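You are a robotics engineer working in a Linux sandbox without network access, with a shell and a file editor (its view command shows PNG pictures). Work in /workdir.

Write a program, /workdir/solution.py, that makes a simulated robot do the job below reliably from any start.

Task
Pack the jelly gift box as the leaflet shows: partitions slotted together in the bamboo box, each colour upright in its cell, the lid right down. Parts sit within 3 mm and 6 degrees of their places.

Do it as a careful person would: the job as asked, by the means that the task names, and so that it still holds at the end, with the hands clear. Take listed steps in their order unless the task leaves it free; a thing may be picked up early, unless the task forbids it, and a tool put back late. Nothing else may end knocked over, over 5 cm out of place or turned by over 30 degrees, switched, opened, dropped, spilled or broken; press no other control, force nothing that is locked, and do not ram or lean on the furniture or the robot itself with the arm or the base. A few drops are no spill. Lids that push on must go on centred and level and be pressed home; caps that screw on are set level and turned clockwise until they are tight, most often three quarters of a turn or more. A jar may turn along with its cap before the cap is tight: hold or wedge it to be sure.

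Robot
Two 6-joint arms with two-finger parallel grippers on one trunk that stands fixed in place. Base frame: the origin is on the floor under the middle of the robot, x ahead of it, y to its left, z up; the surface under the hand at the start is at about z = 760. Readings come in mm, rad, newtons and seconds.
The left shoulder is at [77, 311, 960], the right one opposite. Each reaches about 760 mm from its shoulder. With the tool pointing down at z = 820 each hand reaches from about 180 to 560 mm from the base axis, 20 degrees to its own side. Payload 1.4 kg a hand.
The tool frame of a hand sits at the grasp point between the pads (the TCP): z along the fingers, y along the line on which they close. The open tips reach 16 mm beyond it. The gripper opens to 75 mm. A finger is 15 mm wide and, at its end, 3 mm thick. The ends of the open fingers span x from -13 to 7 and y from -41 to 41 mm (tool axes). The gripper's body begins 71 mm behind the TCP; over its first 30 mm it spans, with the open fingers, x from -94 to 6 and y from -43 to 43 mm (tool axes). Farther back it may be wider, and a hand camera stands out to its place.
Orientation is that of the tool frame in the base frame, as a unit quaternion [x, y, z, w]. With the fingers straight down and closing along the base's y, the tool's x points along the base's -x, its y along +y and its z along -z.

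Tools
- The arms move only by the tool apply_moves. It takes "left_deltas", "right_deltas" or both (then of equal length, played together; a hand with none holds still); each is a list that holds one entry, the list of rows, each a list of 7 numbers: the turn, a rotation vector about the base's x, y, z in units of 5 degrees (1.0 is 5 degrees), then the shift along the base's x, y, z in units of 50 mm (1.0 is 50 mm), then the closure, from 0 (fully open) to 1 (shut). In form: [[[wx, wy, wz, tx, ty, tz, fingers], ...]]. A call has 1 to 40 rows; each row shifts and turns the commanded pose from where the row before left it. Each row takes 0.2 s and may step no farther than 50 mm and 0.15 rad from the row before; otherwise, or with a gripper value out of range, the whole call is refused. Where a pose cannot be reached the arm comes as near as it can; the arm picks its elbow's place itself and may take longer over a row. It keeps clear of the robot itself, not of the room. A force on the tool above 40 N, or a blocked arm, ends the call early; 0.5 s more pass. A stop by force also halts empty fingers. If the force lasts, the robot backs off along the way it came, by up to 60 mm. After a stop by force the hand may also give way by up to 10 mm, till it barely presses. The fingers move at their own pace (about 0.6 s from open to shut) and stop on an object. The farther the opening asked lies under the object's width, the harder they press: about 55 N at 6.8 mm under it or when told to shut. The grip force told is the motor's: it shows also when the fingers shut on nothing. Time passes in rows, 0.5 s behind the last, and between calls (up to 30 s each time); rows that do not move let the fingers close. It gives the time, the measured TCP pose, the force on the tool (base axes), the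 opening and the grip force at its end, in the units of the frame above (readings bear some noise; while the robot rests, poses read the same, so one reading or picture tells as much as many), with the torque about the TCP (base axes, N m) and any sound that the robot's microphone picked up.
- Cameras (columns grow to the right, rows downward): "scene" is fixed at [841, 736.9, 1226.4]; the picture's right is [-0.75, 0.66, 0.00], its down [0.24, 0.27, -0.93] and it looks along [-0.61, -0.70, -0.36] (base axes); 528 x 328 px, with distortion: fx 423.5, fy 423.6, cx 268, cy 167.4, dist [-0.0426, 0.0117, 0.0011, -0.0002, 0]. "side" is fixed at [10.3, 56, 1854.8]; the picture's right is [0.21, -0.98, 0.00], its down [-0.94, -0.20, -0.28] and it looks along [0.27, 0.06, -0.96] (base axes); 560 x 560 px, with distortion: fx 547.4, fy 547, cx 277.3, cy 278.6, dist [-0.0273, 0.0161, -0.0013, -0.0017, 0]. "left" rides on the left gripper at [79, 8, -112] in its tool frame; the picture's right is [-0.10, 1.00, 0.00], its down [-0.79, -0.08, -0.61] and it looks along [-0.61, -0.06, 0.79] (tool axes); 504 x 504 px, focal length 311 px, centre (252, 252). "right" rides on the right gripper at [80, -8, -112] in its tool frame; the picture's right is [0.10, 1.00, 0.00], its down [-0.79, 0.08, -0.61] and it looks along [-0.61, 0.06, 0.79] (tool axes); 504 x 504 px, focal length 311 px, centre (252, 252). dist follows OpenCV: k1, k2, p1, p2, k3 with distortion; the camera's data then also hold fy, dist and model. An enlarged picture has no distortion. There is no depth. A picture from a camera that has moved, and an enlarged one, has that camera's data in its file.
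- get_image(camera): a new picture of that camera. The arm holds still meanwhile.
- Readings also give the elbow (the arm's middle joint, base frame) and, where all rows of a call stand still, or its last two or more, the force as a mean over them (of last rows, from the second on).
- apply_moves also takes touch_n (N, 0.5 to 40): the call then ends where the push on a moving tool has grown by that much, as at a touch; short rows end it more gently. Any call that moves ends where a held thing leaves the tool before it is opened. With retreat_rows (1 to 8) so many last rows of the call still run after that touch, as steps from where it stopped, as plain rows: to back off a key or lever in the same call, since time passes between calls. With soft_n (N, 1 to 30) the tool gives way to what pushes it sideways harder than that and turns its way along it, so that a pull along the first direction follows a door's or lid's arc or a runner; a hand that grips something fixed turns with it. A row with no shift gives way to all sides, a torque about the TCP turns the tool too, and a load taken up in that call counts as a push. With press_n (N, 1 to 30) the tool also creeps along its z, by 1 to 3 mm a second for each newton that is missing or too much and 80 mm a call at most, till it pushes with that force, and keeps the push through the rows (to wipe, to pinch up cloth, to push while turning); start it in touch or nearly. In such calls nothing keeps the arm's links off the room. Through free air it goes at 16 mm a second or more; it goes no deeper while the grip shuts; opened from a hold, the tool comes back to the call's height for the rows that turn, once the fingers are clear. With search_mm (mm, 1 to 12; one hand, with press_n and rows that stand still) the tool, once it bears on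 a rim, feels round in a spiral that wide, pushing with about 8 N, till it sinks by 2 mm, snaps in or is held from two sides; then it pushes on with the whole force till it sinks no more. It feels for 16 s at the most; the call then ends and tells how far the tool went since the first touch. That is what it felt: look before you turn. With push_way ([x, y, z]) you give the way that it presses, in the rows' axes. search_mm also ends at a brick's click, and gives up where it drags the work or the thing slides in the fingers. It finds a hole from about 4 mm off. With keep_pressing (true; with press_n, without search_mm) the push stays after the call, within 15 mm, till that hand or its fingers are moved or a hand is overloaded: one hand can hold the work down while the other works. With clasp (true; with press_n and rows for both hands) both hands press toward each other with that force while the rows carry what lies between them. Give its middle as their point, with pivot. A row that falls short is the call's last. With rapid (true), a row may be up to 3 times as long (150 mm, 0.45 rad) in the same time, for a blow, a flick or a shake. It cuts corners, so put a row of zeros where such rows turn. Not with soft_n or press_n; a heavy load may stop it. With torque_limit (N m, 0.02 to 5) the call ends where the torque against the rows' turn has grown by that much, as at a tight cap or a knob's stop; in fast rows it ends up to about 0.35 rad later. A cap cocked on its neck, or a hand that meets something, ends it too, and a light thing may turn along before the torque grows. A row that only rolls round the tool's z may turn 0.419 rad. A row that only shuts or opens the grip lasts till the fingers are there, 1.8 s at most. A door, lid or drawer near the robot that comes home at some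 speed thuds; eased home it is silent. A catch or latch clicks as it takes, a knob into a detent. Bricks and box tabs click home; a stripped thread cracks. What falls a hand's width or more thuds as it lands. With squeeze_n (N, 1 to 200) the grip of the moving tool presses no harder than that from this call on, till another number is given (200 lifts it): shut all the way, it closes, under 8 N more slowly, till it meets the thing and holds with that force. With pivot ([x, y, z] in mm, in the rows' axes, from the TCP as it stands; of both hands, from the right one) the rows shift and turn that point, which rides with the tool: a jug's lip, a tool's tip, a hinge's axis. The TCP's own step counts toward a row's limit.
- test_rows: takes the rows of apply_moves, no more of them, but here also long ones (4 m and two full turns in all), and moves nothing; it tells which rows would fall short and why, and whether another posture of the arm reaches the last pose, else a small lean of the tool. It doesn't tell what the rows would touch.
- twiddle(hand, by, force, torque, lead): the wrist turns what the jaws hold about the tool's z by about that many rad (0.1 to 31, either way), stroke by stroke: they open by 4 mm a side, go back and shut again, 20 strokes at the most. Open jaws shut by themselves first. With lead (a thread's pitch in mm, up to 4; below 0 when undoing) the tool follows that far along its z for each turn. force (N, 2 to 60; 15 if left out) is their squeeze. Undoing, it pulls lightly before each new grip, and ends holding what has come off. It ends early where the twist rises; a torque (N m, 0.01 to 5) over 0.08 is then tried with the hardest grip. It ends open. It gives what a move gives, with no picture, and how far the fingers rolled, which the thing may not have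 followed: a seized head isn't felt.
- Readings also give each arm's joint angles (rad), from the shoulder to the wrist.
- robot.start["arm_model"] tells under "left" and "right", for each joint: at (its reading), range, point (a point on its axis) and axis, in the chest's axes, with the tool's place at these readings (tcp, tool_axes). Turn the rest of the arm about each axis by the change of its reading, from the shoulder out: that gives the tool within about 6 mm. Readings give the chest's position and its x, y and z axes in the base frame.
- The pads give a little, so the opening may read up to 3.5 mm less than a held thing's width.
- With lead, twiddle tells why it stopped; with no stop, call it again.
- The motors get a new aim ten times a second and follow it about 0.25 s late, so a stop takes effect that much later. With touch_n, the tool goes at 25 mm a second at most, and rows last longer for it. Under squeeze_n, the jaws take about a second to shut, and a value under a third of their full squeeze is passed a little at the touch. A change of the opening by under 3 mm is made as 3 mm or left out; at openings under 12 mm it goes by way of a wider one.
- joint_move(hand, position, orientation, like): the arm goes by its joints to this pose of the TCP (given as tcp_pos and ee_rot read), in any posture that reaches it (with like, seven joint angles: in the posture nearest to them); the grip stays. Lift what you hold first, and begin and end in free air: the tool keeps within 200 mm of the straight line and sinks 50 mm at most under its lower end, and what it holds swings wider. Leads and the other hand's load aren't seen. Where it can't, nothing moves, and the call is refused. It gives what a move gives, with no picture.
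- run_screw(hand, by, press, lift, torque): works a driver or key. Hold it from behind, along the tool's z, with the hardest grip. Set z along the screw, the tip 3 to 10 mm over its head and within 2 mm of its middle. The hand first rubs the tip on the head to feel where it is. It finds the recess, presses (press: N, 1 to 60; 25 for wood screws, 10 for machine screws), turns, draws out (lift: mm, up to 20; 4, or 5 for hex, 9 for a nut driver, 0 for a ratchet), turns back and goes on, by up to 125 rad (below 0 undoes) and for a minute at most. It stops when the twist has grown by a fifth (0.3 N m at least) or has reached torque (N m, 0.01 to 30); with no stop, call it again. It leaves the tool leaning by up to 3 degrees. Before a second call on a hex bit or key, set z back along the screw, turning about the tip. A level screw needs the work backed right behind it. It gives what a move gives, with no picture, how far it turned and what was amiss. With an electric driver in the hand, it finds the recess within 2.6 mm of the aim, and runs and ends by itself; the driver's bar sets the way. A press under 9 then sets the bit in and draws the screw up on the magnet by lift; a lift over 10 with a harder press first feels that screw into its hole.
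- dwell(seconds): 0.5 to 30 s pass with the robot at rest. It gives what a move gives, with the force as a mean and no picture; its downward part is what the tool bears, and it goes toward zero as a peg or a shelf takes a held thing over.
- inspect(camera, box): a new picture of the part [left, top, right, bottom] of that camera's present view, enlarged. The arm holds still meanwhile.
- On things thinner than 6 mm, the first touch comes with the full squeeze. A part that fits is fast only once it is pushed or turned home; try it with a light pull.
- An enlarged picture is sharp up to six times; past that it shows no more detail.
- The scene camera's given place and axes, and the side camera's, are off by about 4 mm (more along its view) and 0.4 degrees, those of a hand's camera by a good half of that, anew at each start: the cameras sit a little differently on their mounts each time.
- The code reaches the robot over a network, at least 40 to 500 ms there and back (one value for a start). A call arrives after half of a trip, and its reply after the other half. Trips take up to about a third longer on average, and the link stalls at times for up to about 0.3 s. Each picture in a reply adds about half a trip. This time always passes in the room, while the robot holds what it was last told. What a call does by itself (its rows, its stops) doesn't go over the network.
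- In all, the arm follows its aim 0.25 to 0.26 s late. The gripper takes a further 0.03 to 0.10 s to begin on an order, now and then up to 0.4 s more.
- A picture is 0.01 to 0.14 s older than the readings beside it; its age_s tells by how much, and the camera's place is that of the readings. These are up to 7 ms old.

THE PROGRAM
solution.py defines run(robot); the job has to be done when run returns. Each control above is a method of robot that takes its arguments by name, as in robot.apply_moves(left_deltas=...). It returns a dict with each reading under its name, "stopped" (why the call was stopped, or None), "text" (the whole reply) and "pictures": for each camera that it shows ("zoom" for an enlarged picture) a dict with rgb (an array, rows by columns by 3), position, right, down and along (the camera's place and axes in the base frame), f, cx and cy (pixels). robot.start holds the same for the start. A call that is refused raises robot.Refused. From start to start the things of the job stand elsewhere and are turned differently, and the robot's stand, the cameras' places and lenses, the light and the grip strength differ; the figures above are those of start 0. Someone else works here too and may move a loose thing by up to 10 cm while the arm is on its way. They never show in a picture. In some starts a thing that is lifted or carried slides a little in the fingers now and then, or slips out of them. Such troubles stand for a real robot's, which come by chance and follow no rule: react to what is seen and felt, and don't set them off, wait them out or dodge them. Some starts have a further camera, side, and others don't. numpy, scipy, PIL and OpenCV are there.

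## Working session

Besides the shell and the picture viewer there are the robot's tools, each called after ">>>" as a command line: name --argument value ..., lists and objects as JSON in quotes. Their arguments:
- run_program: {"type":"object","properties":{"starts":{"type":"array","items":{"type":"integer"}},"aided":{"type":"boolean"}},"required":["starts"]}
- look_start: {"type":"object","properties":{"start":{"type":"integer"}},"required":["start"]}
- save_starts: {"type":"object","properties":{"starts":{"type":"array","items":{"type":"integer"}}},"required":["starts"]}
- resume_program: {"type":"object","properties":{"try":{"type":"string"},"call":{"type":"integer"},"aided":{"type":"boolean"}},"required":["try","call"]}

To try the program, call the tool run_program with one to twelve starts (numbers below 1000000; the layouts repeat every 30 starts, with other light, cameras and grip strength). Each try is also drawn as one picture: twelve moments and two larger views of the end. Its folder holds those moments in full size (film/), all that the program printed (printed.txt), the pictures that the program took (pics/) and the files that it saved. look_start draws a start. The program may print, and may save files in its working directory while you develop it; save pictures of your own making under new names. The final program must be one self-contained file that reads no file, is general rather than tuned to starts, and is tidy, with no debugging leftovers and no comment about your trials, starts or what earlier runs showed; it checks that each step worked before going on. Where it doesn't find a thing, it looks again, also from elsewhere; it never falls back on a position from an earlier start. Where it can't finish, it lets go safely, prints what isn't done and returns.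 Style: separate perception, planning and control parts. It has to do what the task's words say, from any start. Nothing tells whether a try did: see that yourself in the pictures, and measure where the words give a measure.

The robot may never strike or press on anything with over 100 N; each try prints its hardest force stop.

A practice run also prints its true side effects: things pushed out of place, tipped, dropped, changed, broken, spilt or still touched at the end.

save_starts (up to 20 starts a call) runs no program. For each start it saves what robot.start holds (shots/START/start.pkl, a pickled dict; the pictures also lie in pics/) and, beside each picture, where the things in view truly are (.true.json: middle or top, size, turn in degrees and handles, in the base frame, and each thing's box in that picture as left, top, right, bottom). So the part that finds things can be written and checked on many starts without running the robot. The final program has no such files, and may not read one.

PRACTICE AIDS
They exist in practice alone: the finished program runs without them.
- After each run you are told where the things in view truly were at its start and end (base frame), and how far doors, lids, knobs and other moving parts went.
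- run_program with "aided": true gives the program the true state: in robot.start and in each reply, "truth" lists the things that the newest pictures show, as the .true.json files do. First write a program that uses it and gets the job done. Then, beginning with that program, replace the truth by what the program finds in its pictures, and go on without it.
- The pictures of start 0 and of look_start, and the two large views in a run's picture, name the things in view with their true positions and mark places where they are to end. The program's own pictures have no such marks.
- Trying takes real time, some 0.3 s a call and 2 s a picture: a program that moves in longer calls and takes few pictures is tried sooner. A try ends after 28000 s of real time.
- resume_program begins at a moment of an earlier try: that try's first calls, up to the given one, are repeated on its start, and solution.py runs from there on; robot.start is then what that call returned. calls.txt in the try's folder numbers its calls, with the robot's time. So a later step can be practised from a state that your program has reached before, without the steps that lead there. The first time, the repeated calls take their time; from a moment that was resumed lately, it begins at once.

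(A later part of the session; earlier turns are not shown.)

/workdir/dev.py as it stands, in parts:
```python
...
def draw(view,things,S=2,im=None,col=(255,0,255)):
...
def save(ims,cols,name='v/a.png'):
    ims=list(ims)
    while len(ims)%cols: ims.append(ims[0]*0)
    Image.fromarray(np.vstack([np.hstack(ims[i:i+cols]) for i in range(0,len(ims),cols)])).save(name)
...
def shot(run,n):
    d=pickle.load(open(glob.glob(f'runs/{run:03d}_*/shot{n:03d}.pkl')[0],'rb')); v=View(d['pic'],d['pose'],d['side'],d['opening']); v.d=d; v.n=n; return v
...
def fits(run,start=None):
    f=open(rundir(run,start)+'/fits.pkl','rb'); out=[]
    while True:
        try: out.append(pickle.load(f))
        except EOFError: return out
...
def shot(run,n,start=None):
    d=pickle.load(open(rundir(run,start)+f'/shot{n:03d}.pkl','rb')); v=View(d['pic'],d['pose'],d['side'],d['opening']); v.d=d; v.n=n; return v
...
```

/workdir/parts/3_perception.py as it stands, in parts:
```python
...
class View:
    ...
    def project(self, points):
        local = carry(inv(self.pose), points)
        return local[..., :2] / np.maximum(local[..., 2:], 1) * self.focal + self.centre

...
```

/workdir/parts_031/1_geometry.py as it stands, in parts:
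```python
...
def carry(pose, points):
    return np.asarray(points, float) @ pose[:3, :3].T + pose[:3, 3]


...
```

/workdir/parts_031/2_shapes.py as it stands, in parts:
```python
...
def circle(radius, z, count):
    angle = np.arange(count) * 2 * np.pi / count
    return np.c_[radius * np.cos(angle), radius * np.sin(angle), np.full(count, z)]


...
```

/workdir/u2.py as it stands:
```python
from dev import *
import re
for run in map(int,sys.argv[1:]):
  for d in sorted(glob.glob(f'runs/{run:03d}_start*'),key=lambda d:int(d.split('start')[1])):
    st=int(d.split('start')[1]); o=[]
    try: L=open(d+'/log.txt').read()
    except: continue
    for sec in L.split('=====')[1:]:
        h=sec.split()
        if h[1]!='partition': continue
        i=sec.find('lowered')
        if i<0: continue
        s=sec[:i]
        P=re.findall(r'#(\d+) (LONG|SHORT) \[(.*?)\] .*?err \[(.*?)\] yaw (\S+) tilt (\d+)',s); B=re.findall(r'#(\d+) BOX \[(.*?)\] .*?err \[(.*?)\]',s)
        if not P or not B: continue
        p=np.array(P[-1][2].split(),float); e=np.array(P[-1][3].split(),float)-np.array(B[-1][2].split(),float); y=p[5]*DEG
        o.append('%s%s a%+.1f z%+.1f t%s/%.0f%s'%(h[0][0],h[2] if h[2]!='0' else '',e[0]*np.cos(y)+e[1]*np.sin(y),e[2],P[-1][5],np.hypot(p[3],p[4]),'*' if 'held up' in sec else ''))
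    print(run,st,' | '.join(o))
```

>>> run_program --starts '[36,38,39,40,41,43,44,45,46,47,48,49]' --aided true

```text
start 36: the program ran to its end; ended at 980 s after 491 calls; force stops 0; side effects: none; picture: runs/035_start36/film.png
truly, at the start (base frame, mm): bamboo box middle [564.0, 70.0, 773.0], turned -105.0 degrees; jelly cup middle [407.0, 393.0, 783.0], turned -173.0 degrees; jelly cup middle [422.0, 323.0, 783.0], turned -46.0 degrees; jelly cup middle [427.0, 256.0, 783.0], turned -6.0 degrees; jelly cup middle [485.0, 394.0, 783.0], turned 34.0 degrees; jelly cup middle [494.0, 260.0, 783.0], turned 114.0 degrees; jelly cup middle [561.0, 405.0, 783.0], turned 74.0 degrees; jelly cup middle [556.0, 332.0, 783.0], turned -166.0 degrees; jelly cup middle [561.0, 265.0, 783.0], turned -126.0 degrees; long partition middle [477.0, -224.0, 777.0], turned -91.0 degrees; short partition middle [375.0, -223.0, 777.0], turned -91.0 degrees; short partition middle [409.0, -223.0, 777.0], turned -91.0 degrees; short partition middle [443.0, -223.0, 777.0], turned -91.0 degrees; clear lid middle [582.0, -225.0, 799.0], turned -91.0 degrees; blue jelly cup middle [489.0, 327.0, 783.0], turned 74.0 degrees; partition board middle [504.0, -224.0, 767.0], turned -91.0 degrees
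truly, at the end (base frame, mm): bamboo box middle [425.0, 48.0, 773.0], turned -91.0 degrees; jelly cup middle [451.0, 74.0, 784.0], turned 140.0 degrees; jelly cup middle [452.0, 126.0, 784.0], turned -75.0 degrees; jelly cup middle [448.0, -29.0, 784.0], turned -41.0 degrees; jelly cup middle [399.0, 75.0, 784.0], turned -13.0 degrees; jelly cup middle [399.0, 21.0, 784.0], turned 79.0 degrees; jelly cup middle [399.0, 128.0, 784.0], turned 34.0 degrees; jelly cup middle [450.0, 22.0, 784.0], turned 155.0 degrees; jelly cup middle [397.0, -29.0, 784.0], turned -167.0 degrees; long partition middle [425.0, 48.0, 776.0], turned -91.0 degrees; short partition middle [424.0, -4.0, 776.0], turned 179.0 degrees; short partition middle [426.0, 101.0, 776.0], turned 179.0 degrees; short partition middle [425.0, 48.0, 776.0], turned 179.0 degrees; clear lid middle [425.0, 47.0, 798.0], turned -91.0 degrees; blue jelly cup middle [489.0, 327.0, 783.0], turned 74.0 degrees; jelly tray middle [489.0, 327.0, 766.0], turned -86.0 degrees

start 38: the program ran to its end; ended at 1010 s after 460 calls; force stops 0; side effects: none; picture: runs/035_start38/film.png
truly, at the start (base frame, mm): bamboo box middle [445.0, 47.0, 773.0], turned -92.0 degrees; jelly cup middle [327.0, 373.0, 783.0], turned -96.0 degrees; jelly cup middle [320.0, 306.0, 783.0], turned -56.0 degrees; jelly cup middle [314.0, 239.0, 783.0], turned -16.0 degrees; jelly cup middle [394.0, 366.0, 783.0], turned 24.0 degrees; jelly cup middle [383.0, 220.0, 783.0], turned -154.0 degrees; jelly cup middle [460.0, 359.0, 783.0], turned 144.0 degrees; jelly cup middle [454.0, 292.0, 783.0], turned -176.0 degrees; jelly cup middle [447.0, 226.0, 783.0], turned -136.0 degrees; long partition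 middle [378.0, -220.0, 777.0], turned -90.0 degrees; short partition middle [276.0, -220.0, 777.0], turned -90.0 degrees; short partition middle [310.0, -220.0, 777.0], turned -90.0 degrees; short partition middle [344.0, -220.0, 777.0], turned -90.0 degrees; clear lid middle [483.0, -220.0, 799.0], turned -90.0 degrees; blue jelly cup middle [387.0, 299.0, 783.0], turned 64.0 degrees; jelly tray middle [387.0, 299.0, 766.0], turned -96.0 degrees
truly, at the end (base frame, mm): bamboo box middle [383.0, 52.0, 773.0], turned -90.0 degrees; jelly cup middle [408.0, 77.0, 784.0], turned -144.0 degrees; jelly cup middle [410.0, 129.0, 784.0], turned -83.0 degrees; jelly cup middle [407.0, -26.0, 784.0], turned -47.0 degrees; jelly cup middle [356.0, 78.0, 784.0], turned -24.0 degrees; jelly cup middle [356.0, 24.0, 784.0], turned 178.0 degrees; jelly cup middle [357.0, 129.0, 784.0], turned 106.0 degrees; jelly cup middle [408.0, 25.0, 784.0], turned 147.0 degrees; jelly cup middle [356.0, -26.0, 784.0], turned -172.0 degrees; long partition middle [383.0, 52.0, 776.0], turned -90.0 degrees; short partition middle [383.0, 0.0, 776.0], turned 180.0 degrees; short partition middle [383.0, 52.0, 776.0], turned -180.0 degrees; short partition middle [383.0, 104.0, 776.0], turned -180.0 degrees; clear lid middle [382.0, 53.0, 798.0], turned -90.0 degrees; blue jelly cup middle [387.0, 299.0, 783.0], turned 64.0 degrees; jelly tray middle [387.0, 299.0, 766.0], turned -96.0 degrees

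start 39: the program ran to its end; ended at 1120 s after 542 calls; force stops 0; side effects: none; picture: runs/035_start39/film.png
truly, at the start (base frame, mm): bamboo box middle [451.0, -48.0, 773.0], turned -90.0 degrees; jelly cup middle [329.0, 269.0, 783.0], turned -93.0 degrees; jelly cup middle [320.0, 175.0, 783.0], turned 102.0 degrees; jelly cup middle [326.0, 118.0, 783.0], turned 166.0 degrees; jelly cup middle [395.0, 266.0, 783.0], turned 27.0 degrees; jelly cup middle [389.0, 132.0, 783.0], turned 107.0 degrees; jelly cup middle [462.0, 262.0, 783.0], turned 147.0 degrees; jelly cup middle [459.0, 195.0, 783.0], turned -173.0 degrees; jelly cup middle [455.0, 128.0, 783.0], turned -133.0 degrees; long partition middle [378.0, -320.0, 777.0], turned -90.0 degrees; short partition middle [276.0, -320.0, 777.0], turned -90.0 degrees; short partition middle [310.0, -320.0, 777.0], turned -90.0 degrees; short partition middle [344.0, -320.0, 777.0], turned -90.0 degrees; clear lid middle [483.0, -320.0, 799.0], turned -90.0 degrees; partition board middle [405.0, -320.0, 767.0], turned -90.0 degrees; blue jelly cup middle [392.0, 199.0, 783.0], turned 67.0 degrees
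truly, at the end (base frame, mm): bamboo box middle [393.0, -49.0, 773.0], turned -90.0 degrees; jelly cup middle [418.0, -22.0, 784.0], turned -126.0 degrees; jelly cup middle [419.0, 29.0, 784.0], turned 89.0 degrees; jelly cup middle [419.0, -127.0, 784.0], turned 137.0 degrees; jelly cup middle [366.0, -23.0, 784.0], turned -15.0 degrees; jelly cup middle [366.0, -74.0, 784.0], turned 83.0 degrees; jelly cup middle [367.0, 30.0, 784.0], turned 110.0 degrees; jelly cup middle [418.0, -75.0, 784.0], turned 154.0 degrees; jelly cup middle [366.0, -127.0, 784.0], turned -165.0 degrees; long partition middle [393.0, -49.0, 776.0], turned 90.0 degrees; short partition middle [393.0, -101.0, 776.0], turned 0.0 degrees; short partition middle [394.0, -49.0, 776.0], turned 0.0 degrees; short partition middle [393.0, 2.0, 776.0], turned 0.0 degrees; clear lid middle [394.0, -48.0, 798.0], turned -90.0 degrees; partition board middle [407.0, -320.0, 767.0], turned -90.0 degrees; blue jelly cup middle [392.0, 199.0, 783.0], turned 67.0 degrees
Trying again: the short partition is held up

start 40: the program ran to its end; ended at 1042 s after 538 calls; force stops 0; side effects: none; picture: runs/035_start40/film.png
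truly, at the start (base frame, mm): bamboo box middle [508.0, -11.0, 773.0], turned -88.0 degrees; jelly cup middle [359.0, 337.0, 783.0], turned -91.0 degrees; jelly cup middle [358.0, 270.0, 783.0], turned -51.0 degrees; jelly cup middle [356.0, 203.0, 783.0], turned -11.0 degrees; jelly cup middle [426.0, 336.0, 783.0], turned 29.0 degrees; jelly cup middle [423.0, 202.0, 783.0], turned 109.0 degrees; jelly cup middle [493.0, 335.0, 783.0], turned 149.0 degrees; jelly cup middle [492.0, 268.0, 783.0], turned -171.0 degrees; jelly cup middle [490.0, 201.0, 783.0], turned -131.0 degrees; long partition middle [432.0, -270.0, 777.0], turned -91.0 degrees; short partition middle [330.0, -267.0, 777.0], turned -91.0 degrees; short partition middle [364.0, -268.0, 777.0], turned -91.0 degrees; short partition middle [398.0, -269.0, 777.0], turned -91.0 degrees; clear lid middle [537.0, -272.0, 799.0], turned -91.0 degrees; blue jelly cup middle [425.0, 269.0, 783.0], turned 69.0 degrees; jelly tray middle [425.0, 269.0, 766.0], turned -91.0 degrees
truly, at the end (base frame, mm): bamboo box middle [394.0, 0.0, 773.0], turned -92.0 degrees; jelly cup middle [421.0, 25.0, 784.0], turned -138.0 degrees; jelly cup middle [422.0, 77.0, 784.0], turned -79.0 degrees; jelly cup middle [416.0, -78.0, 784.0], turned -40.0 degrees; jelly cup middle [368.0, 29.0, 784.0], turned -20.0 degrees; jelly cup middle [367.0, -25.0, 784.0], turned 76.0 degrees; jelly cup middle [371.0, 81.0, 784.0], turned 107.0 degrees; jelly cup middle [419.0, -27.0, 784.0], turned 149.0 degrees; jelly cup middle [364.0, -77.0, 784.0], turned -171.0 degrees; long partition middle [394.0, 0.0, 776.0], turned -92.0 degrees; short partition middle [392.0, -52.0, 776.0], turned 178.0 degrees; short partition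 middle [393.0, 0.0, 776.0], turned 178.0 degrees; short partition middle [396.0, 52.0, 776.0], turned 178.0 degrees; clear lid middle [393.0, 0.0, 798.0], turned -92.0 degrees; blue jelly cup middle [425.0, 269.0, 783.0], turned 69.0 degrees; jelly tray middle [425.0, 269.0, 766.0], turned -91.0 degrees
Trying again: the red cup does not come to rest over its seat

start 41: the program ran to its end; ended at 1383 s after 637 calls; force stops 0; side effects: none; picture: runs/035_start41/film.png
truly, at the start (base frame, mm): bamboo box middle [439.0, -149.0, 773.0], turned -88.0 degrees; jelly cup middle [292.0, 160.0, 783.0], turned -75.0 degrees; jelly cup middle [297.0, 103.0, 783.0], turned 80.0 degrees; jelly cup middle [326.0, 31.0, 783.0], turned 5.0 degrees; jelly cup middle [356.0, 167.0, 783.0], turned -179.0 degrees; jelly cup middle [391.0, 48.0, 783.0], turned 125.0 degrees; jelly cup middle [422.0, 194.0, 783.0], turned 165.0 degrees; jelly cup middle [439.0, 129.0, 783.0], turned -155.0 degrees; jelly cup middle [456.0, 65.0, 783.0], turned -115.0 degrees; long partition middle [382.0, -421.0, 777.0], turned -88.0 degrees; short partition middle [280.0, -424.0, 777.0], turned -88.0 degrees; short partition middle [314.0, -423.0, 777.0], turned -88.0 degrees; short partition middle [348.0, -422.0, 777.0], turned -88.0 degrees; clear lid middle [487.0, -417.0, 799.0], turned -88.0 degrees; blue jelly cup middle [374.0, 112.0, 783.0], turned 85.0 degrees; jelly tray middle [374.0, 112.0, 766.0], turned -75.0 degrees
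truly, at the end (base frame, mm): bamboo box middle [392.0, -151.0, 773.0], turned -88.0 degrees; jelly cup middle [417.0, -124.0, 784.0], turned -101.0 degrees; jelly cup middle [415.0, -72.0, 784.0], turned 75.0 degrees; jelly cup middle [422.0, -228.0, 784.0], turned -26.0 degrees; jelly cup middle [364.0, -125.0, 784.0], turned 159.0 degrees; jelly cup middle [367.0, -178.0, 784.0], turned 97.0 degrees; jelly cup middle [363.0, -73.0, 784.0], turned 130.0 degrees; jelly cup middle [420.0, -176.0, 784.0], turned 161.0 degrees; jelly cup middle [369.0, -230.0, 784.0], turned -160.0 degrees; long partition middle [392.0, -150.0, 776.0], turned 92.0 degrees; short partition middle [394.0, -203.0, 776.0], turned 2.0 degrees; short partition middle [392.0, -151.0, 776.0], turned 2.0 degrees; short partition middle [390.0, -99.0, 776.0], turned 2.0 degrees; clear lid middle [393.0, -150.0, 798.0], turned -88.0 degrees; partition board middle [411.0, -420.0, 767.0], turned -88.0 degrees; blue jelly cup middle [374.0, 112.0, 783.0], turned 85.0 degrees
Trying again: the green cup is not where it was

start 43: the program ran to its end; ended at 1282 s after 547 calls; force stops 0; side effects: none; picture: runs/035_start43/film.png
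truly, at the start (base frame, mm): bamboo box middle [391.0, -77.0, 773.0], turned -89.0 degrees; jelly cup middle [256.0, 242.0, 783.0], turned -95.0 degrees; jelly cup middle [261.0, 181.0, 783.0], turned 162.0 degrees; jelly cup middle [245.0, 109.0, 783.0], turned -15.0 degrees; jelly cup middle [323.0, 237.0, 783.0], turned 25.0 degrees; jelly cup middle [312.0, 103.0, 783.0], turned 105.0 degrees; jelly cup middle [390.0, 231.0, 783.0], turned 145.0 degrees; jelly cup middle [384.0, 164.0, 783.0], turned -175.0 degrees; jelly cup middle [387.0, 102.0, 783.0], turned 113.0 degrees; long partition middle [328.0, -370.0, 777.0], turned -90.0 degrees; short partition middle [226.0, -370.0, 777.0], turned -90.0 degrees; short partition middle [260.0, -370.0, 777.0], turned -90.0 degrees; short partition middle [294.0, -370.0, 777.0], turned -90.0 degrees; clear lid middle [433.0, -370.0, 799.0], turned -90.0 degrees; blue jelly cup middle [317.0, 170.0, 783.0], turned 65.0 degrees; jelly tray middle [317.0, 170.0, 766.0], turned -95.0 degrees
truly, at the end (base frame, mm): bamboo box middle [394.0, -77.0, 773.0], turned -90.0 degrees; jelly cup middle [418.0, -51.0, 784.0], turned -139.0 degrees; jelly cup middle [368.0, -155.0, 784.0], turned 129.0 degrees; jelly cup middle [420.0, -155.0, 784.0], turned -36.0 degrees; jelly cup middle [420.0, -102.0, 784.0], turned -22.0 degrees; jelly cup middle [367.0, -103.0, 784.0], turned 91.0 degrees; jelly cup middle [367.0, 0.0, 784.0], turned 115.0 degrees; jelly cup middle [366.0, -52.0, 784.0], turned 160.0 degrees; jelly cup middle [418.0, 1.0, 784.0], turned 105.0 degrees; long partition middle [394.0, -77.0, 776.0], turned 90.0 degrees; short partition middle [394.0, -129.0, 776.0], turned 0.0 degrees; short partition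 middle [394.0, -77.0, 776.0], turned 1.0 degrees; short partition middle [394.0, -25.0, 776.0], turned 1.0 degrees; clear lid middle [394.0, -76.0, 798.0], turned -90.0 degrees; partition board middle [358.0, -370.0, 767.0], turned -90.0 degrees; blue jelly cup middle [317.0, 170.0, 783.0], turned 65.0 degrees

start 44: the program ran to its end; ended at 1234 s after 614 calls; force stops 0; side effects: none; picture: runs/035_start44/film.png
truly, at the start (base frame, mm): bamboo box middle [499.0, -94.0, 773.0], turned -71.0 degrees; jelly cup middle [376.0, 244.0, 783.0], turned -93.0 degrees; jelly cup middle [372.0, 177.0, 783.0], turned -53.0 degrees; jelly cup middle [369.0, 110.0, 783.0], turned -13.0 degrees; jelly cup middle [443.0, 241.0, 783.0], turned 27.0 degrees; jelly cup middle [435.0, 107.0, 783.0], turned 107.0 degrees; jelly cup middle [509.0, 237.0, 783.0], turned 147.0 degrees; jelly cup middle [506.0, 170.0, 783.0], turned -173.0 degrees; jelly cup middle [516.0, 86.0, 783.0], turned -150.0 degrees; long partition middle [428.0, -370.0, 777.0], turned -90.0 degrees; short partition middle [326.0, -370.0, 777.0], turned -90.0 degrees; short partition middle [360.0, -370.0, 777.0], turned -90.0 degrees; short partition middle [394.0, -370.0, 777.0], turned -90.0 degrees; clear lid middle [533.0, -370.0, 799.0], turned -90.0 degrees; blue jelly cup middle [439.0, 174.0, 783.0], turned 67.0 degrees; partition board middle [455.0, -370.0, 767.0], turned -90.0 degrees
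truly, at the end (base frame, mm): bamboo box middle [388.0, -100.0, 773.0], turned -90.0 degrees; jelly cup middle [363.0, -125.0, 784.0], turned -138.0 degrees; jelly cup middle [416.0, -22.0, 784.0], turned -75.0 degrees; jelly cup middle [415.0, -178.0, 784.0], turned -53.0 degrees; jelly cup middle [363.0, -74.0, 784.0], turned -16.0 degrees; jelly cup middle [413.0, -72.0, 784.0], turned 87.0 degrees; jelly cup middle [362.0, -20.0, 784.0], turned 108.0 degrees; jelly cup middle [413.0, -126.0, 784.0], turned 140.0 degrees; jelly cup middle [362.0, -177.0, 784.0], turned 168.0 degrees; long partition middle [389.0, -100.0, 776.0], turned 90.0 degrees; short partition middle [388.0, -151.0, 776.0], turned -1.0 degrees; short partition middle [389.0, -99.0, 776.0], turned 0.0 degrees; short partition middle [389.0, -47.0, 776.0], turned 0.0 degrees; clear lid middle [389.0, -98.0, 798.0], turned -91.0 degrees; partition board middle [456.0, -370.0, 767.0], turned -90.0 degrees; blue jelly cup middle [439.0, 174.0, 783.0], turned 67.0 degrees

start 45: the program ran to its end; ended at 1162 s after 546 calls; force stops 0; side effects: none; picture: runs/035_start45/film.png
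truly, at the start (base frame, mm): bamboo box middle [511.0, 67.0, 773.0], turned -86.0 degrees; jelly cup middle [390.0, 408.0, 783.0], turned -83.0 degrees; jelly cup middle [363.0, 349.0, 783.0], turned -125.0 degrees; jelly cup middle [362.0, 291.0, 783.0], turned -28.0 degrees; jelly cup middle [452.0, 393.0, 783.0], turned 162.0 degrees; jelly cup middle [426.0, 271.0, 783.0], turned 92.0 degrees; jelly cup middle [512.0, 375.0, 783.0], turned -179.0 degrees; jelly cup middle [510.0, 315.0, 783.0], turned 172.0 degrees; jelly cup middle [490.0, 251.0, 783.0], turned -148.0 degrees; long partition middle [424.0, -205.0, 777.0], turned -90.0 degrees; short partition middle [322.0, -204.0, 777.0], turned -90.0 degrees; short partition middle [356.0, -204.0, 777.0], turned -90.0 degrees; short partition middle [390.0, -205.0, 777.0], turned -90.0 degrees; clear lid middle [583.0, -254.0, 799.0], turned -7.0 degrees; blue jelly cup middle [446.0, 335.0, 783.0], turned 52.0 degrees; jelly tray middle [446.0, 335.0, 766.0], turned -108.0 degrees
truly, at the end (base frame, mm): bamboo box middle [385.0, 65.0, 773.0], turned -90.0 degrees; jelly cup middle [359.0, 39.0, 784.0], turned -144.0 degrees; jelly cup middle [359.0, -12.0, 784.0], turned 178.0 degrees; jelly cup middle [358.0, 143.0, 784.0], turned -56.0 degrees; jelly cup middle [360.0, 92.0, 784.0], turned 111.0 degrees; jelly cup middle [410.0, 92.0, 784.0], turned 65.0 degrees; jelly cup middle [411.0, -13.0, 784.0], turned 127.0 degrees; jelly cup middle [411.0, 40.0, 784.0], turned 132.0 degrees; jelly cup middle [411.0, 142.0, 784.0], turned -167.0 degrees; long partition middle [385.0, 65.0, 776.0], turned -90.0 degrees; short partition middle [385.0, 13.0, 776.0], turned 180.0 degrees; short partition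 middle [386.0, 64.0, 776.0], turned 180.0 degrees; short partition middle [385.0, 116.0, 776.0], turned 180.0 degrees; clear lid middle [386.0, 65.0, 798.0], turned 90.0 degrees; blue jelly cup middle [446.0, 335.0, 783.0], turned 52.0 degrees; jelly tray middle [446.0, 335.0, 766.0], turned -108.0 degrees

start 46: the program ran to its end; ended at 1213 s after 548 calls; force stops 0; side effects: none; picture: runs/035_start46/film.png
truly, at the start (base frame, mm): bamboo box middle [450.0, -150.0, 773.0], turned -90.0 degrees; jelly cup middle [320.0, 181.0, 783.0], turned -99.0 degrees; jelly cup middle [310.0, 115.0, 783.0], turned -59.0 degrees; jelly cup middle [300.0, 31.0, 783.0], turned 124.0 degrees; jelly cup middle [386.0, 171.0, 783.0], turned 21.0 degrees; jelly cup middle [366.0, 39.0, 783.0], turned 101.0 degrees; jelly cup middle [452.0, 161.0, 783.0], turned 141.0 degrees; jelly cup middle [442.0, 95.0, 783.0], turned -179.0 degrees; jelly cup middle [432.0, 29.0, 783.0], turned -139.0 degrees; long partition middle [378.0, -409.0, 777.0], turned -94.0 degrees; short partition middle [276.0, -402.0, 777.0], turned -94.0 degrees; short partition middle [310.0, -404.0, 777.0], turned -94.0 degrees; short partition middle [344.0, -407.0, 777.0], turned -94.0 degrees; clear lid middle [483.0, -415.0, 799.0], turned -94.0 degrees; blue jelly cup middle [376.0, 105.0, 783.0], turned 61.0 degrees; jelly tray middle [376.0, 105.0, 766.0], turned -99.0 degrees
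truly, at the end (base frame, mm): bamboo box middle [403.0, -142.0, 773.0], turned -94.0 degrees; jelly cup middle [431.0, -118.0, 784.0], turned -133.0 degrees; jelly cup middle [435.0, -66.0, 784.0], turned -67.0 degrees; jelly cup middle [423.0, -221.0, 784.0], turned 99.0 degrees; jelly cup middle [428.0, -169.0, 784.0], turned -22.0 degrees; jelly cup middle [375.0, -165.0, 784.0], turned 80.0 degrees; jelly cup middle [383.0, -62.0, 784.0], turned 113.0 degrees; jelly cup middle [379.0, -114.0, 784.0], turned 157.0 degrees; jelly cup middle [371.0, -218.0, 784.0], turned -173.0 degrees; long partition middle [404.0, -142.0, 776.0], turned 86.0 degrees; short partition middle [400.0, -193.0, 776.0], turned -4.0 degrees; short partition middle [404.0, -142.0, 776.0], turned -4.0 degrees; short partition middle [407.0, -90.0, 776.0], turned -4.0 degrees; clear lid middle [404.0, -140.0, 798.0], turned -94.0 degrees; partition board middle [405.0, -410.0, 767.0], turned -94.0 degrees; blue jelly cup middle [376.0, 105.0, 783.0], turned 61.0 degrees

start 47: the program ran to its end; ended at 1187 s after 546 calls; force stops 0; side effects: none; picture: runs/035_start47/film.png
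truly, at the start (base frame, mm): bamboo box middle [507.0, 42.0, 773.0], turned -95.0 degrees; jelly cup middle [376.0, 368.0, 783.0], turned -88.0 degrees; jelly cup middle [361.0, 298.0, 783.0], turned -66.0 degrees; jelly cup middle [380.0, 234.0, 783.0], turned -8.0 degrees; jelly cup middle [443.0, 370.0, 783.0], turned 32.0 degrees; jelly cup middle [447.0, 236.0, 783.0], turned 112.0 degrees; jelly cup middle [510.0, 372.0, 783.0], turned 152.0 degrees; jelly cup middle [512.0, 305.0, 783.0], turned -168.0 degrees; jelly cup middle [510.0, 222.0, 783.0], turned -48.0 degrees; long partition middle [428.0, -220.0, 777.0], turned -90.0 degrees; short partition middle [326.0, -220.0, 777.0], turned -90.0 degrees; short partition middle [360.0, -220.0, 777.0], turned -90.0 degrees; short partition middle [394.0, -220.0, 777.0], turned -90.0 degrees; clear lid middle [533.0, -220.0, 799.0], turned -90.0 degrees; partition board middle [455.0, -220.0, 767.0], turned -90.0 degrees; blue jelly cup middle [445.0, 303.0, 783.0], turned 72.0 degrees
truly, at the end (base frame, mm): bamboo box middle [389.0, 50.0, 773.0], turned -90.0 degrees; jelly cup middle [362.0, 24.0, 784.0], turned -145.0 degrees; jelly cup middle [361.0, -29.0, 784.0], turned -115.0 degrees; jelly cup middle [413.0, -27.0, 784.0], turned -40.0 degrees; jelly cup middle [362.0, 77.0, 784.0], turned -17.0 degrees; jelly cup middle [414.0, 76.0, 784.0], turned 87.0 degrees; jelly cup middle [362.0, 128.0, 784.0], turned 112.0 degrees; jelly cup middle [415.0, 25.0, 784.0], turned 152.0 degrees; jelly cup middle [415.0, 128.0, 784.0], turned -65.0 degrees; long partition middle [389.0, 50.0, 776.0], turned -90.0 degrees; short partition middle [389.0, -2.0, 776.0], turned 180.0 degrees; short partition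 middle [389.0, 50.0, 776.0], turned 180.0 degrees; short partition middle [390.0, 102.0, 776.0], turned 180.0 degrees; clear lid middle [388.0, 49.0, 798.0], turned -90.0 degrees; blue jelly cup middle [445.0, 303.0, 783.0], turned 72.0 degrees; jelly tray middle [445.0, 303.0, 766.0], turned -88.0 degrees
Trying again: the orange cup is not where it was

start 48: the program ran to its end; ended at 1050 s after 517 calls; force stops 0; side effects: none; picture: runs/035_start48/film.png
truly, at the start (base frame, mm): bamboo box middle [567.0, 60.0, 773.0], turned -88.0 degrees; jelly cup middle [409.0, 377.0, 783.0], turned -88.0 degrees; jelly cup middle [412.0, 323.0, 783.0], turned -63.0 degrees; jelly cup middle [414.0, 243.0, 783.0], turned -8.0 degrees; jelly cup middle [476.0, 379.0, 783.0], turned 32.0 degrees; jelly cup middle [481.0, 245.0, 783.0], turned 112.0 degrees; jelly cup middle [543.0, 382.0, 783.0], turned 152.0 degrees; jelly cup middle [545.0, 315.0, 783.0], turned -168.0 degrees; jelly cup middle [566.0, 236.0, 783.0], turned -51.0 degrees; long partition middle [477.0, -220.0, 777.0], turned -89.0 degrees; short partition middle [375.0, -221.0, 777.0], turned -89.0 degrees; short partition middle [409.0, -221.0, 777.0], turned -89.0 degrees; short partition middle [443.0, -221.0, 777.0], turned -89.0 degrees; clear lid middle [582.0, -219.0, 799.0], turned -89.0 degrees; blue jelly cup middle [478.0, 312.0, 783.0], turned 72.0 degrees; jelly tray middle [479.0, 312.0, 766.0], turned -88.0 degrees
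truly, at the end (base frame, mm): bamboo box middle [418.0, 49.0, 773.0], turned -90.0 degrees; jelly cup middle [444.0, 75.0, 784.0], turned -152.0 degrees; jelly cup middle [444.0, 127.0, 784.0], turned -92.0 degrees; jelly cup middle [444.0, -29.0, 784.0], turned -40.0 degrees; jelly cup middle [392.0, 73.0, 784.0], turned -13.0 degrees; jelly cup middle [392.0, 23.0, 784.0], turned 79.0 degrees; jelly cup middle [391.0, 126.0, 784.0], turned 117.0 degrees; jelly cup middle [445.0, 24.0, 784.0], turned 154.0 degrees; jelly cup middle [393.0, -29.0, 784.0], turned -89.0 degrees; long partition middle [419.0, 48.0, 776.0], turned -90.0 degrees; short partition middle [419.0, 48.0, 776.0], turned -180.0 degrees; short partition middle [418.0, 100.0, 776.0], turned -180.0 degrees; short partition middle [419.0, -3.0, 776.0], turned -180.0 degrees; clear lid middle [420.0, 50.0, 798.0], turned -90.0 degrees; blue jelly cup middle [479.0, 312.0, 783.0], turned 72.0 degrees; jelly tray middle [479.0, 312.0, 766.0], turned -88.0 degrees

start 49: the program ran to its end; ended at 885 s after 449 calls; force stops 0; side effects: none; picture: runs/035_start49/film.png
truly, at the start (base frame, mm): bamboo box middle [397.0, 0.0, 773.0], turned -120.0 degrees; jelly cup middle [251.0, 329.0, 783.0], turned -80.0 degrees; jelly cup middle [263.0, 264.0, 783.0], turned -40.0 degrees; jelly cup middle [275.0, 198.0, 783.0], turned 0.0 degrees; jelly cup middle [302.0, 358.0, 783.0], turned 81.0 degrees; jelly cup middle [341.0, 209.0, 783.0], turned 120.0 degrees; jelly cup middle [383.0, 353.0, 783.0], turned 160.0 degrees; jelly cup middle [408.0, 286.0, 783.0], turned -174.0 degrees; jelly cup middle [407.0, 221.0, 783.0], turned -120.0 degrees; long partition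 middle [329.0, -278.0, 777.0], turned -89.0 degrees; short partition middle [227.0, -280.0, 777.0], turned -89.0 degrees; short partition middle [261.0, -279.0, 777.0], turned -89.0 degrees; short partition middle [295.0, -279.0, 777.0], turned -89.0 degrees; clear lid middle [513.0, -298.0, 799.0], turned -176.0 degrees; blue jelly cup middle [329.0, 275.0, 783.0], turned 80.0 degrees; jelly tray middle [329.0, 275.0, 766.0], turned -80.0 degrees
truly, at the end (base frame, mm): bamboo box middle [399.0, -1.0, 773.0], turned -119.0 degrees; jelly cup middle [434.0, 10.0, 784.0], turned -111.0 degrees; jelly cup middle [338.0, -55.0, 784.0], turned -103.0 degrees; jelly cup middle [385.0, -82.0, 784.0], turned -24.0 degrees; jelly cup middle [389.0, 35.0, 784.0], turned 28.0 degrees; jelly cup middle [363.0, -10.0, 784.0], turned 92.0 degrees; jelly cup middle [413.0, 81.0, 784.0], turned 119.0 degrees; jelly cup middle [409.0, -36.0, 784.0], turned 145.0 degrees; jelly cup middle [459.0, 56.0, 784.0], turned -133.0 degrees; long partition middle [400.0, -1.0, 776.0], turned -119.0 degrees; short partition middle [374.0, -46.0, 776.0], turned 150.0 degrees; short partition middle [400.0, -1.0, 776.0], turned 151.0 degrees; short partition middle [425.0, 45.0, 776.0], turned 151.0 degrees; clear lid middle [401.0, 0.0, 798.0], turned -119.0 degrees; blue jelly cup middle [329.0, 275.0, 783.0], turned 80.0 degrees; jelly tray middle [329.0, 275.0, 766.0], turned -80.0 degrees
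Trying again: the purple cup is not where it was
```

```bash
cd /workdir; cp -r parts parts_035; python rep.py 35 | sed -E 's/\(slid \[[^]]*\]\) ?/s/g; s/\|(red|pur|gre|ora) ([01]\.[0-9])\/0\.[0-9] //g' | cut -c1-420; python u2.py 35
```

```text
start36 151 pics cal66:0.94 |lon cal66:1.44 L-2.1,-0. 0.1/1.3 |sho L-1.,0.1 [EVENT unseen] [EVENT unseen] 0.2/0.8 |sho L-1.9,-0.2 0.2/1.0 |sho L-1.2,-0.3 0.1/0.3 |red 2.1/0.1 |ora s1.1/0.2 |pur s0.8/0.2 |red 2.1/0.1 |lid 2.3/1.2
     moved: #019 bamboo box [-143.  -23.    0.]
start38 128 pics cal66:0.95 |lon cal66:0.75 L-2.,0.1 0.1/1.1 |sho L-1.5,-0.1 0.2/0.8 |sho L-1.6,0. 0.2/0.8 |sho L-0.2,-0.2 0.0/0.9 |lid 1.1/0.6
     moved: #016 bamboo box [-64.   4.   0.]
start39 161 pics cal66:0.94 |lon cal66:0.90 L-0.6,-0.1 0.1/1.2 |sho L-0.5,-0.3 <short is held up> |sho1 L0.,-0.4 0.2/0.9 |sho L-0.5,-0.2 0.1/1.4 |sho L-0.6,-0.2 0.1/0.6 |red 165.5/0.1 |red1 0.4/0.1 |lid 1.7/1.3
     moved: #016 bamboo box [-60.  -3.   0.]
start40 153 pics cal66:0.91 |lon cal66:1.12 L-2.6,0.1 0.1/1.2 |sho L-1.8,-0. 0.2/0.9 |sho L-2.,-0.1 0.1/1.2 |sho L-1.2,-0.3 0.2/1.1 |red <red cup does not come to rest over its seat> |red1 1.4/0.1 |gre 2.2/0.2 |gre 2.1/0.2 |lid 0.9/0.5
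     moved: #016 bamboo box [-117.   11.    0.]
start41 177 pics cal66:1.39 |lon cal66:1.92 L-2.4,-0. 0.1/1.2 |sho L-1.2,-0.7 0.2/0.8 |sho L-1.6,-0.5 0.2/1.1 |sho L-1.2,-0.6 0.1/0.2 |red 164.3/0.1 |red1 0.5/0.0 |pur 157.3/0.1 |pur1 0.4/0.1 |gre <green cup is not where it was> |gre1 116.1/0.1 |gre2 0.9/0.0 |ora 103.8/0.1 |ora1 0.5/0.1 |ora 73.5/0.1 |ora1 0.2/0.1 |gre s1.1/0.1 |pur s0.6/0.2 |red s0.9/0.2 |lid 0.2/1.0
     moved: #016 bamboo box [-49.  -2.   0.]
start43 148 pics cal66:1.09 |lon L-2.,-0. 0.1/1.0 |sho L-1.3,-0.8 0.3/0.8 |sho L-1.,-0.2 0.2/0.7 |sho L-0.6,-0.4 0.1/0.7 |red 164.7/0.1 |red1 0.5/0.3 |pur 154.6/0.1 |pur1 0.6/0.1 |gre 116.5/0.1 |gre1 1.0/0.2 |lid 1.2/1.0
start44 172 pics cal66:0.95 |lon cal66:1.32 L-1.4,-0.4 [EVENT unseen] s0.1/1.1 |sho L-0.3,-0.3 0.3/1.1 |sho L-0.8,-0.2 0.1/0.5 |sho L-0.6,-0.4 0.1/0.4 |red 164.3/0.0 |red1 1.0/0.1 |pur 156.4/0.1 |pur1 0.4/0.1 |gre 117.1/0.1 |gre1 1.1/0.1 |gre s1.0/0.1 |lid 1.2/1.2
     moved: #019 bamboo box [-114.   -5.    0.]
start45 155 pics cal66:0.97 |lon cal66:1.45 L-4.5,0. 0.1/1.2 |sho L-3.5,0.2 s[EVENT unseen] [EVENT unseen] 0.1/0.5 |sho L-2.8,0.1 0.2/1.1 |sho L-2.1,0. 0.2/0.8 |pur 2.4/0.1 |pur1 2.5/0.1 |pur2 1.5/0.1 |lid 0.7/0.6
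     moved: #016 bamboo box [-128.   -4.    0.]
start46 152 pics cal66:0.82 |lon cal66:1.02 L-1.6,0.2 0.0/0.8 |sho L-1.3,-0.2 0.2/0.6 |sho L-1.4,-0.4 0.1/0.3 |sho L-1.1,-0.3 0.0/0.7 |red 165.0/0.0 |red1 1.0/0.1 |pur 155.9/0.0 |pur1 1.2/0.2 |gre 115.6/0.0 |gre1 0.2/0.1 |ora 104.2/0.0 |ora1 0.7/0.1 |ora 73.9/0.1 |ora1 1.0/0.1 |lid 1.3/0.7
     moved: #016 bamboo box [-49.   7.   0.]
start47 157 pics cal66:0.78 |lon cal66:0.91 sL-3.2,0.4 0.1/1.1 |sho L-2.9,0.1 s0.1/0.7 |sho L-2.3,0.1 0.1/0.5 |sho L-1.6,-0.4 0.0/0.6 |pur s1.7/0.2 |ora s1.1/0.4 |ora <orange cup is not where it was> |ora1 1.4/0.1 |red 2.0/0.1 |lid 1.0/0.8
     moved: #016 bamboo box [-121.    8.    0.]
start48 152 pics cal66:0.84 |lon cal66:1.29 L-2.,-0.2 0.0/1.2 |sho L-0.8,-0.3 0.3/1.1 |sho L-2.1,-0. 0.1/0.4 |sho L-0.6,-0. 0.1/0.7 |ora s0.5/0.1 |pur s0.5/0.1 |red s1.1/0.2 |lid s2.0/1.5
     moved: #021 bamboo box [-152.  -13.    0.]; #036 clear lid [22.  1.  0.]; #036 partition board [22.  1.  0.]
start49 113 pics cal66:0.84 |lon L-0.5,0.1 0.1/1.1 |sho L-0.5,-0. 0.2/1.0 |sho L0.,-0.1 0.1/0.5 |sho L0.3,-0.1 0.0/0.3 |pur <purple cup is not where it was> |pur1 1.6/0.1 |red 2.0/0.2 |red 2.0/0.1 |lid 1.2/0.9
35 36 l a+1.0 z+0.2 t2/2 | s a+0.8 z+0.0 t6/5 | s a+0.4 z-0.3 t6/5 | s a+0.1 z+0.6 t5/6
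35 38 l a+0.6 z-0.9 t2/2 | s a-0.9 z-0.3 t5/5 | s a-1.0 z+0.7 t5/5 | s a+1.4 z+0.7 t5/5
35 39 l a+0.3 z-0.3 t2/2 | s a-0.7 z+0.4 t5/5* | s1 a-0.2 z+1.0 t5/5 | s a-0.1 z+0.7 t5/5 | s a+0.0 z+0.6 t5/5
35 40 l a+1.3 z+0.2 t3/3 | s a-1.0 z-0.2 t5/5 | s a-0.7 z-0.3 t5/5 | s a+1.4 z-0.2 t5/5
35 41 l a+0.9 z-1.0 t2/2 | s a+0.1 z+1.0 t6/6 | s a+0.0 z+0.3 t5/6 | s a-1.0 z+0.3 t5/5
35 43 l a+0.8 z-0.5 t2/2 | s a+0.6 z+0.2 t5/5 | s a-0.5 z+0.7 t5/5 | s a-0.2 z+0.9 t5/5
35 44 l a+4.5 z-0.5 t2/2 | s a-0.2 z+1.0 t5/5 | s a-0.5 z+0.5 t5/5 | s a-0.7 z+0.4 t5/5
35 45 l a-0.4 z-0.5 t2/2 | s a-1.2 z-1.3 t5/5 | s a-0.4 z+0.8 t5/5 | s a+1.5 z+0.8 t5/5
35 46 l a+0.4 z-0.2 t3/3 | s a-0.4 z+0.7 t5/5 | s a+0.1 z-0.3 t5/5 | s a+1.1 z+0.2 t5/5
35 47 l a-0.5 z-0.5 t3/2 | s a-0.4 z-0.6 t6/6 | s a-0.3 z+0.3 t5/5 | s a+2.7 z+0.2 t5/5
35 48 l a+0.2 z-0.9 t2/3 | s a+0.9 z+0.0 t5/5 | s a-0.2 z+0.7 t5/5 | s a-1.7 z+2.3 t2/5
35 49 l a+1.0 z-0.2 t3/2 | s a+0.1 z-1.0 t5/5 | s a-0.1 z+0.4 t5/5 | s a+0.3 z+0.4 t5/5
```

```bash
cd /workdir && grep -n "board shift" runs/035_start48/log.txt | head -3;  grep -B8 "===== long partition 0" runs/035_start48/log.txt | cut -c1-140; awk '/===== purple cup 0/{n++} n==2' runs/035_start45/log.txt | grep -v "60 err\|^stroke\|held moved" | cut -c1-120 | grep -v "#.*CUP\|#.*BOX" | head -30; awk '/===== long partition 0/,/===== short partition 0/' runs/035_start44/log.txt | grep "LONG\|held\|EVENT\|lowered" | cut -c1-130
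```

```text
157:board shift 12 [10.4  0.3 -0.6] [-10.9  -0.3   1.6]
158:board shift 24 [18.2  0.4 -1. ] [-8.5  0.1  2.3]
159:board shift 36 [11.  -0.1  0.3] [-8.4 -0.7  1.1]
    #19 SHORT [ 465.  -191.   766.    -0.    -0.   -90.4] 0.96 48 err [22. 30.  0.] yaw -89.0 tilt 0 ['0.00', '0.00']
    #19 SHORT [ 464.8 -253.1  766.    -0.    -0.   -90.3] 0.98 49 err [ 21.8 -32.1  -0. ] yaw -89.0 tilt 0 ['0.00', '0.15']
    #19 SHORT [ 431.3 -206.6  766.2   -0.    -0.   -90.3] 0.84 42 err [-11.7  14.4   0.2] yaw -89.0 tilt 0 ['0.00', '0.04']
    #19 SHORT [ 431.1 -241.8  766.2    0.    -0.   -90.2] 0.92 46 err [-11.9 -20.8   0.2] yaw -89.0 tilt 0 ['0.04', '0.34']
    #19 SHORT [ 464.9 -206.6  766.    -0.    -0.   -90.4] 0.98 49 err [21.9 14.4  0. ] yaw -89.0 tilt 0 ['0.00', '0.12']
    #19 SHORT [ 464.5 -310.7  765.9   -0.    -0.   -90.5] 0.84 42 err [ 21.5 -89.7  -0.1] yaw -89.0 tilt 0 ['0.00', '0.24']
    #19 SHORT [ 465.2 -149.   766.1   -0.    -0.   -90.4] 0.78 39 err [22.2 72.   0.1] yaw -89.0 tilt 0 ['0.00', '0.00']
    #19 SHORT [ 525.5 -296.1  766.1   -0.     0.   -90.5] 1.00 50 err [ 82.5 -75.1   0.1] yaw -89.0 tilt 0 ['0.32', '0.77']
===== long partition 0
===== purple cup 0
at grip [0.3 0.4 0.2] lean 0
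gripped 33.6 [ 3.4 -0.2  4.5]
line up 14.1 [-1.3 -0.3 52.6  0.2 -0.2 -0.1]
line up 2.5 [ 1.5  1.9  7.5  0.1 -0.1 -0. ]
line up 0.9 [-0.9  0.3  6.  -0.  -0.4 -0.1]
lowered [-0.2  0.4 -2.9  1.3  4.9 -0.5] [-1.2  1.5  3.4]
standing [-1.3  0.3 -0.   0.1 -0.2  0.1]
line up 1.3 [-1.3  0.2  6.8  0.1  0.2  0.1]
line up 1.4 [ 0.2  1.2  7.5  0.1 -0.1  0.1]
line up 0.5 [-0.3 -0.3  5.4  0.   0.  -0.1]
lowered [-0.4  0.2 -3.8  0.  -1.1  0.8] [0.3 0.4 5. ]
standing [ 0.1 -0.4 -0.   0.   0.2 -0.1]
seated 0.6 0.2 [ 0.5 -0.3 -0.1 -0.2  0.1 -0. ]
===== red cup 0
at grip [-0.2 -0.1  0.9] lean 0
gripped 33.3 [0.1 0.2 1.4]
line up 14.3 [ 0.9  1.  53.4  0.2  0.1  0. ]
line up 1.7 [ 0.5  1.6  5.3  0.1 -0.1 -0. ]
line up 1.2 [0.3 1.1 5.9 0.1 0.  0.1]
lowered [-0.1  0.2 -3.2 -1.4 -0.3 -1.5] [0.9 0.7 5.9]
standing [-1.4  0.5  0.   0.1  0.1  0.2]
line up 0.9 [-0.5  0.5  8.   0.1 -0.1  0.2]
lowered [ 1.5 -1.  -3.5 -2.7 -5.6 -1.3] [-0.3  0.6  4.6]
standing [-2.1  0.3  0.   0.   0.3  0.2]
line up 0.8 [ 0.6  0.3  7.   0.1  0.2 -0. ]
lowered [ 1.2  0.1 -3.1 -0.2 -1.7  5.6] [-1.5 -0.1  4.8]
standing [-0.8  0.  -0.  -0.   0.1 -0.3]
seated 1.0 0.2 [-0.2 -1.  -0.1 -0.3  0.1 -0. ]
===== red cup 0
    #32 LONG [ 428.5 -370.7  766.3   -0.    -0.   -89.9] 1.00 84 err [ 0.5 -0.7  0.3] yaw -90.0 tilt 0 ['0.73', '0.38']
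    #33 LONG [ 427.4 -369.4  767.     0.    -0.   -90.1] 1.00 84 err [-0.6  0.6  1. ] yaw -90.0 tilt 0 ['-0.45', '0.81']
    #34 LONG [ 384.3 -100.3  842.3   -2.6    1.    89.5] 1.00 24 err [-1.5  2.2  1.3] yaw 89.0 tilt 3 ['0.67']
held moved [ 0.2 -0.1 -0.1  0.  -0.  -0.2]
    #35 LONG [331.1 -96.5 794.8   0.1  -0.2  89.8] 1.00 25 err [-1.9  1.5 -0.2] yaw 90.0 tilt 0 ['0.31']
held moved [ 0.8  0.   0.1  0.   0.  -0.1]
    #36 LONG [383.4 -97.  797.2  -2.3  -0.1  89.7] 0.96 23 err [-1.6  4.4 -0.8] yaw 90.0 tilt 2 ['0.23']
    #36 LONG [383.4 -97.  797.2  -2.7  -0.1  89.7] 0.96 24 err [-1.6  4.5 -0.8] yaw 90.0 tilt 2 ['0.21']
EVENT unseen
held moved [ 0.  0.  0.  0.  0. -0.]
    #37 LONG [384.2 -96.  798.4  -2.3   0.1  89.7] 0.96 23 err [-1.8  5.4 -0.6] yaw 90.0 tilt 2 ['0.30']
held moved [ 2.9 -0.1  0.   0.   0.  -0. ]
    #38 LONG [ 384.  -100.   796.9   -2.3   -0.2   90. ] 0.96 23 err [-2.1  5.5 -1.1] yaw 90.0 tilt 2 ['0.30']
held moved [ 0.1 -0.   0.   0.   0.  -0. ]
    #39 LONG [ 383.4 -100.1  796.2   -2.     0.1   89.7] 0.96 23 err [-1.6  5.3 -0.8] yaw 90.0 tilt 2 ['0.42']
held moved [-0.2  0.   0.   0.   0.   0. ]
lowered [-0.8 -0.5 -1.1 -0.6  3.3  5.6] [-1.2 -2.2  2.1]
lowered [-1.2  0.3 -1.3  0.8 -0.7  2.8] [-4.  -4.5  0.4]
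lowered [ 0.7 -0.6  0.2  4.1 -2.4  1.3] [0.4 0.9 1.8]
lowered [-0.5 -1.  -4.3  4.2 -2.4  1.3] [1.3 2.1 3.8]
    #40 LONG [385.6 -97.7 765.4   0.1  -0.4 -90.3] 1.00 84 err [-0.4  2.3  0.4] yaw 90.0 tilt 0 
```

```bash
cd /workdir && cat > u4.py <<'E'
from dev import *
ims=[]
for run,st,n,nm in [(35,44,34,'LONG'),(35,44,36,'LONG'),(35,44,38,'LONG'),(35,44,33,'LONG')]:
    F=fits(run,st); v=shot(run,n,st); f=[f for f in F if f[0]==n and f[1]==nm][-1]
    S=5; im=draw(v,[],S)
    for y in (-4,4):
        u=(v.project(carry(f[2],[-105.5,y,20]))+.5)*S-.5; cv2.circle(im,(int(u[0]),int(u[1])),3,(255,0,255),-1)
    u=u.astype(int); im=np.pad(im,((200,200),(200,200),(0,0))); ims.append(im[u[1]+50:u[1]+450,u[0]+50:u[0]+350])
save(ims,4)
E
python u4.py; grep -n "=====\|seated\|standing" runs/035_start45/log.txt | grep -A9 "purple cup" | grep -B4 -A8 "seated 2.4"; awk '/#19 SHORT/' runs/035_start48/log.txt | awk '{print $4,$5,$10,$11,$(NF-1),$NF}' | grep -v "'0.0\|'-0"
```

```text
234:===== purple cup 0
282:standing [-1.3 -0.  -0.   0.1  0.1  0.2]
285:seated 2.4 0.1 [-1.8 -1.4 -0.   0.2 -0.1 -0. ]
291:===== purple cup 1
310:standing [-1.1  0.6  0.   0.3  0.1  0.2]
313:seated 2.5 0.1 [-2.1 -1.1 -0.   0.1 -0.1 -0. ]
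319:===== purple cup 2
334:standing [-0.1  0.6 -0.   0.2 -0.2  0.1]
337:seated 1.5 0.1 [-1.3 -0.4 -0.   0.1 -0.1 -0. ]
338:===== green cup 0
375:standing [-1.5  0.4 -0.   0.1 -0.1  0. ]
397.6 -227.1 1.00 50 ['0.19', '0.35']
431.2 -228.2 1.00 50 ['0.28', '0.35']
363.8 -227.9 1.00 50 ['0.31', '0.41']
525.5 -296.1 1.00 50 ['0.32', '0.77']
```

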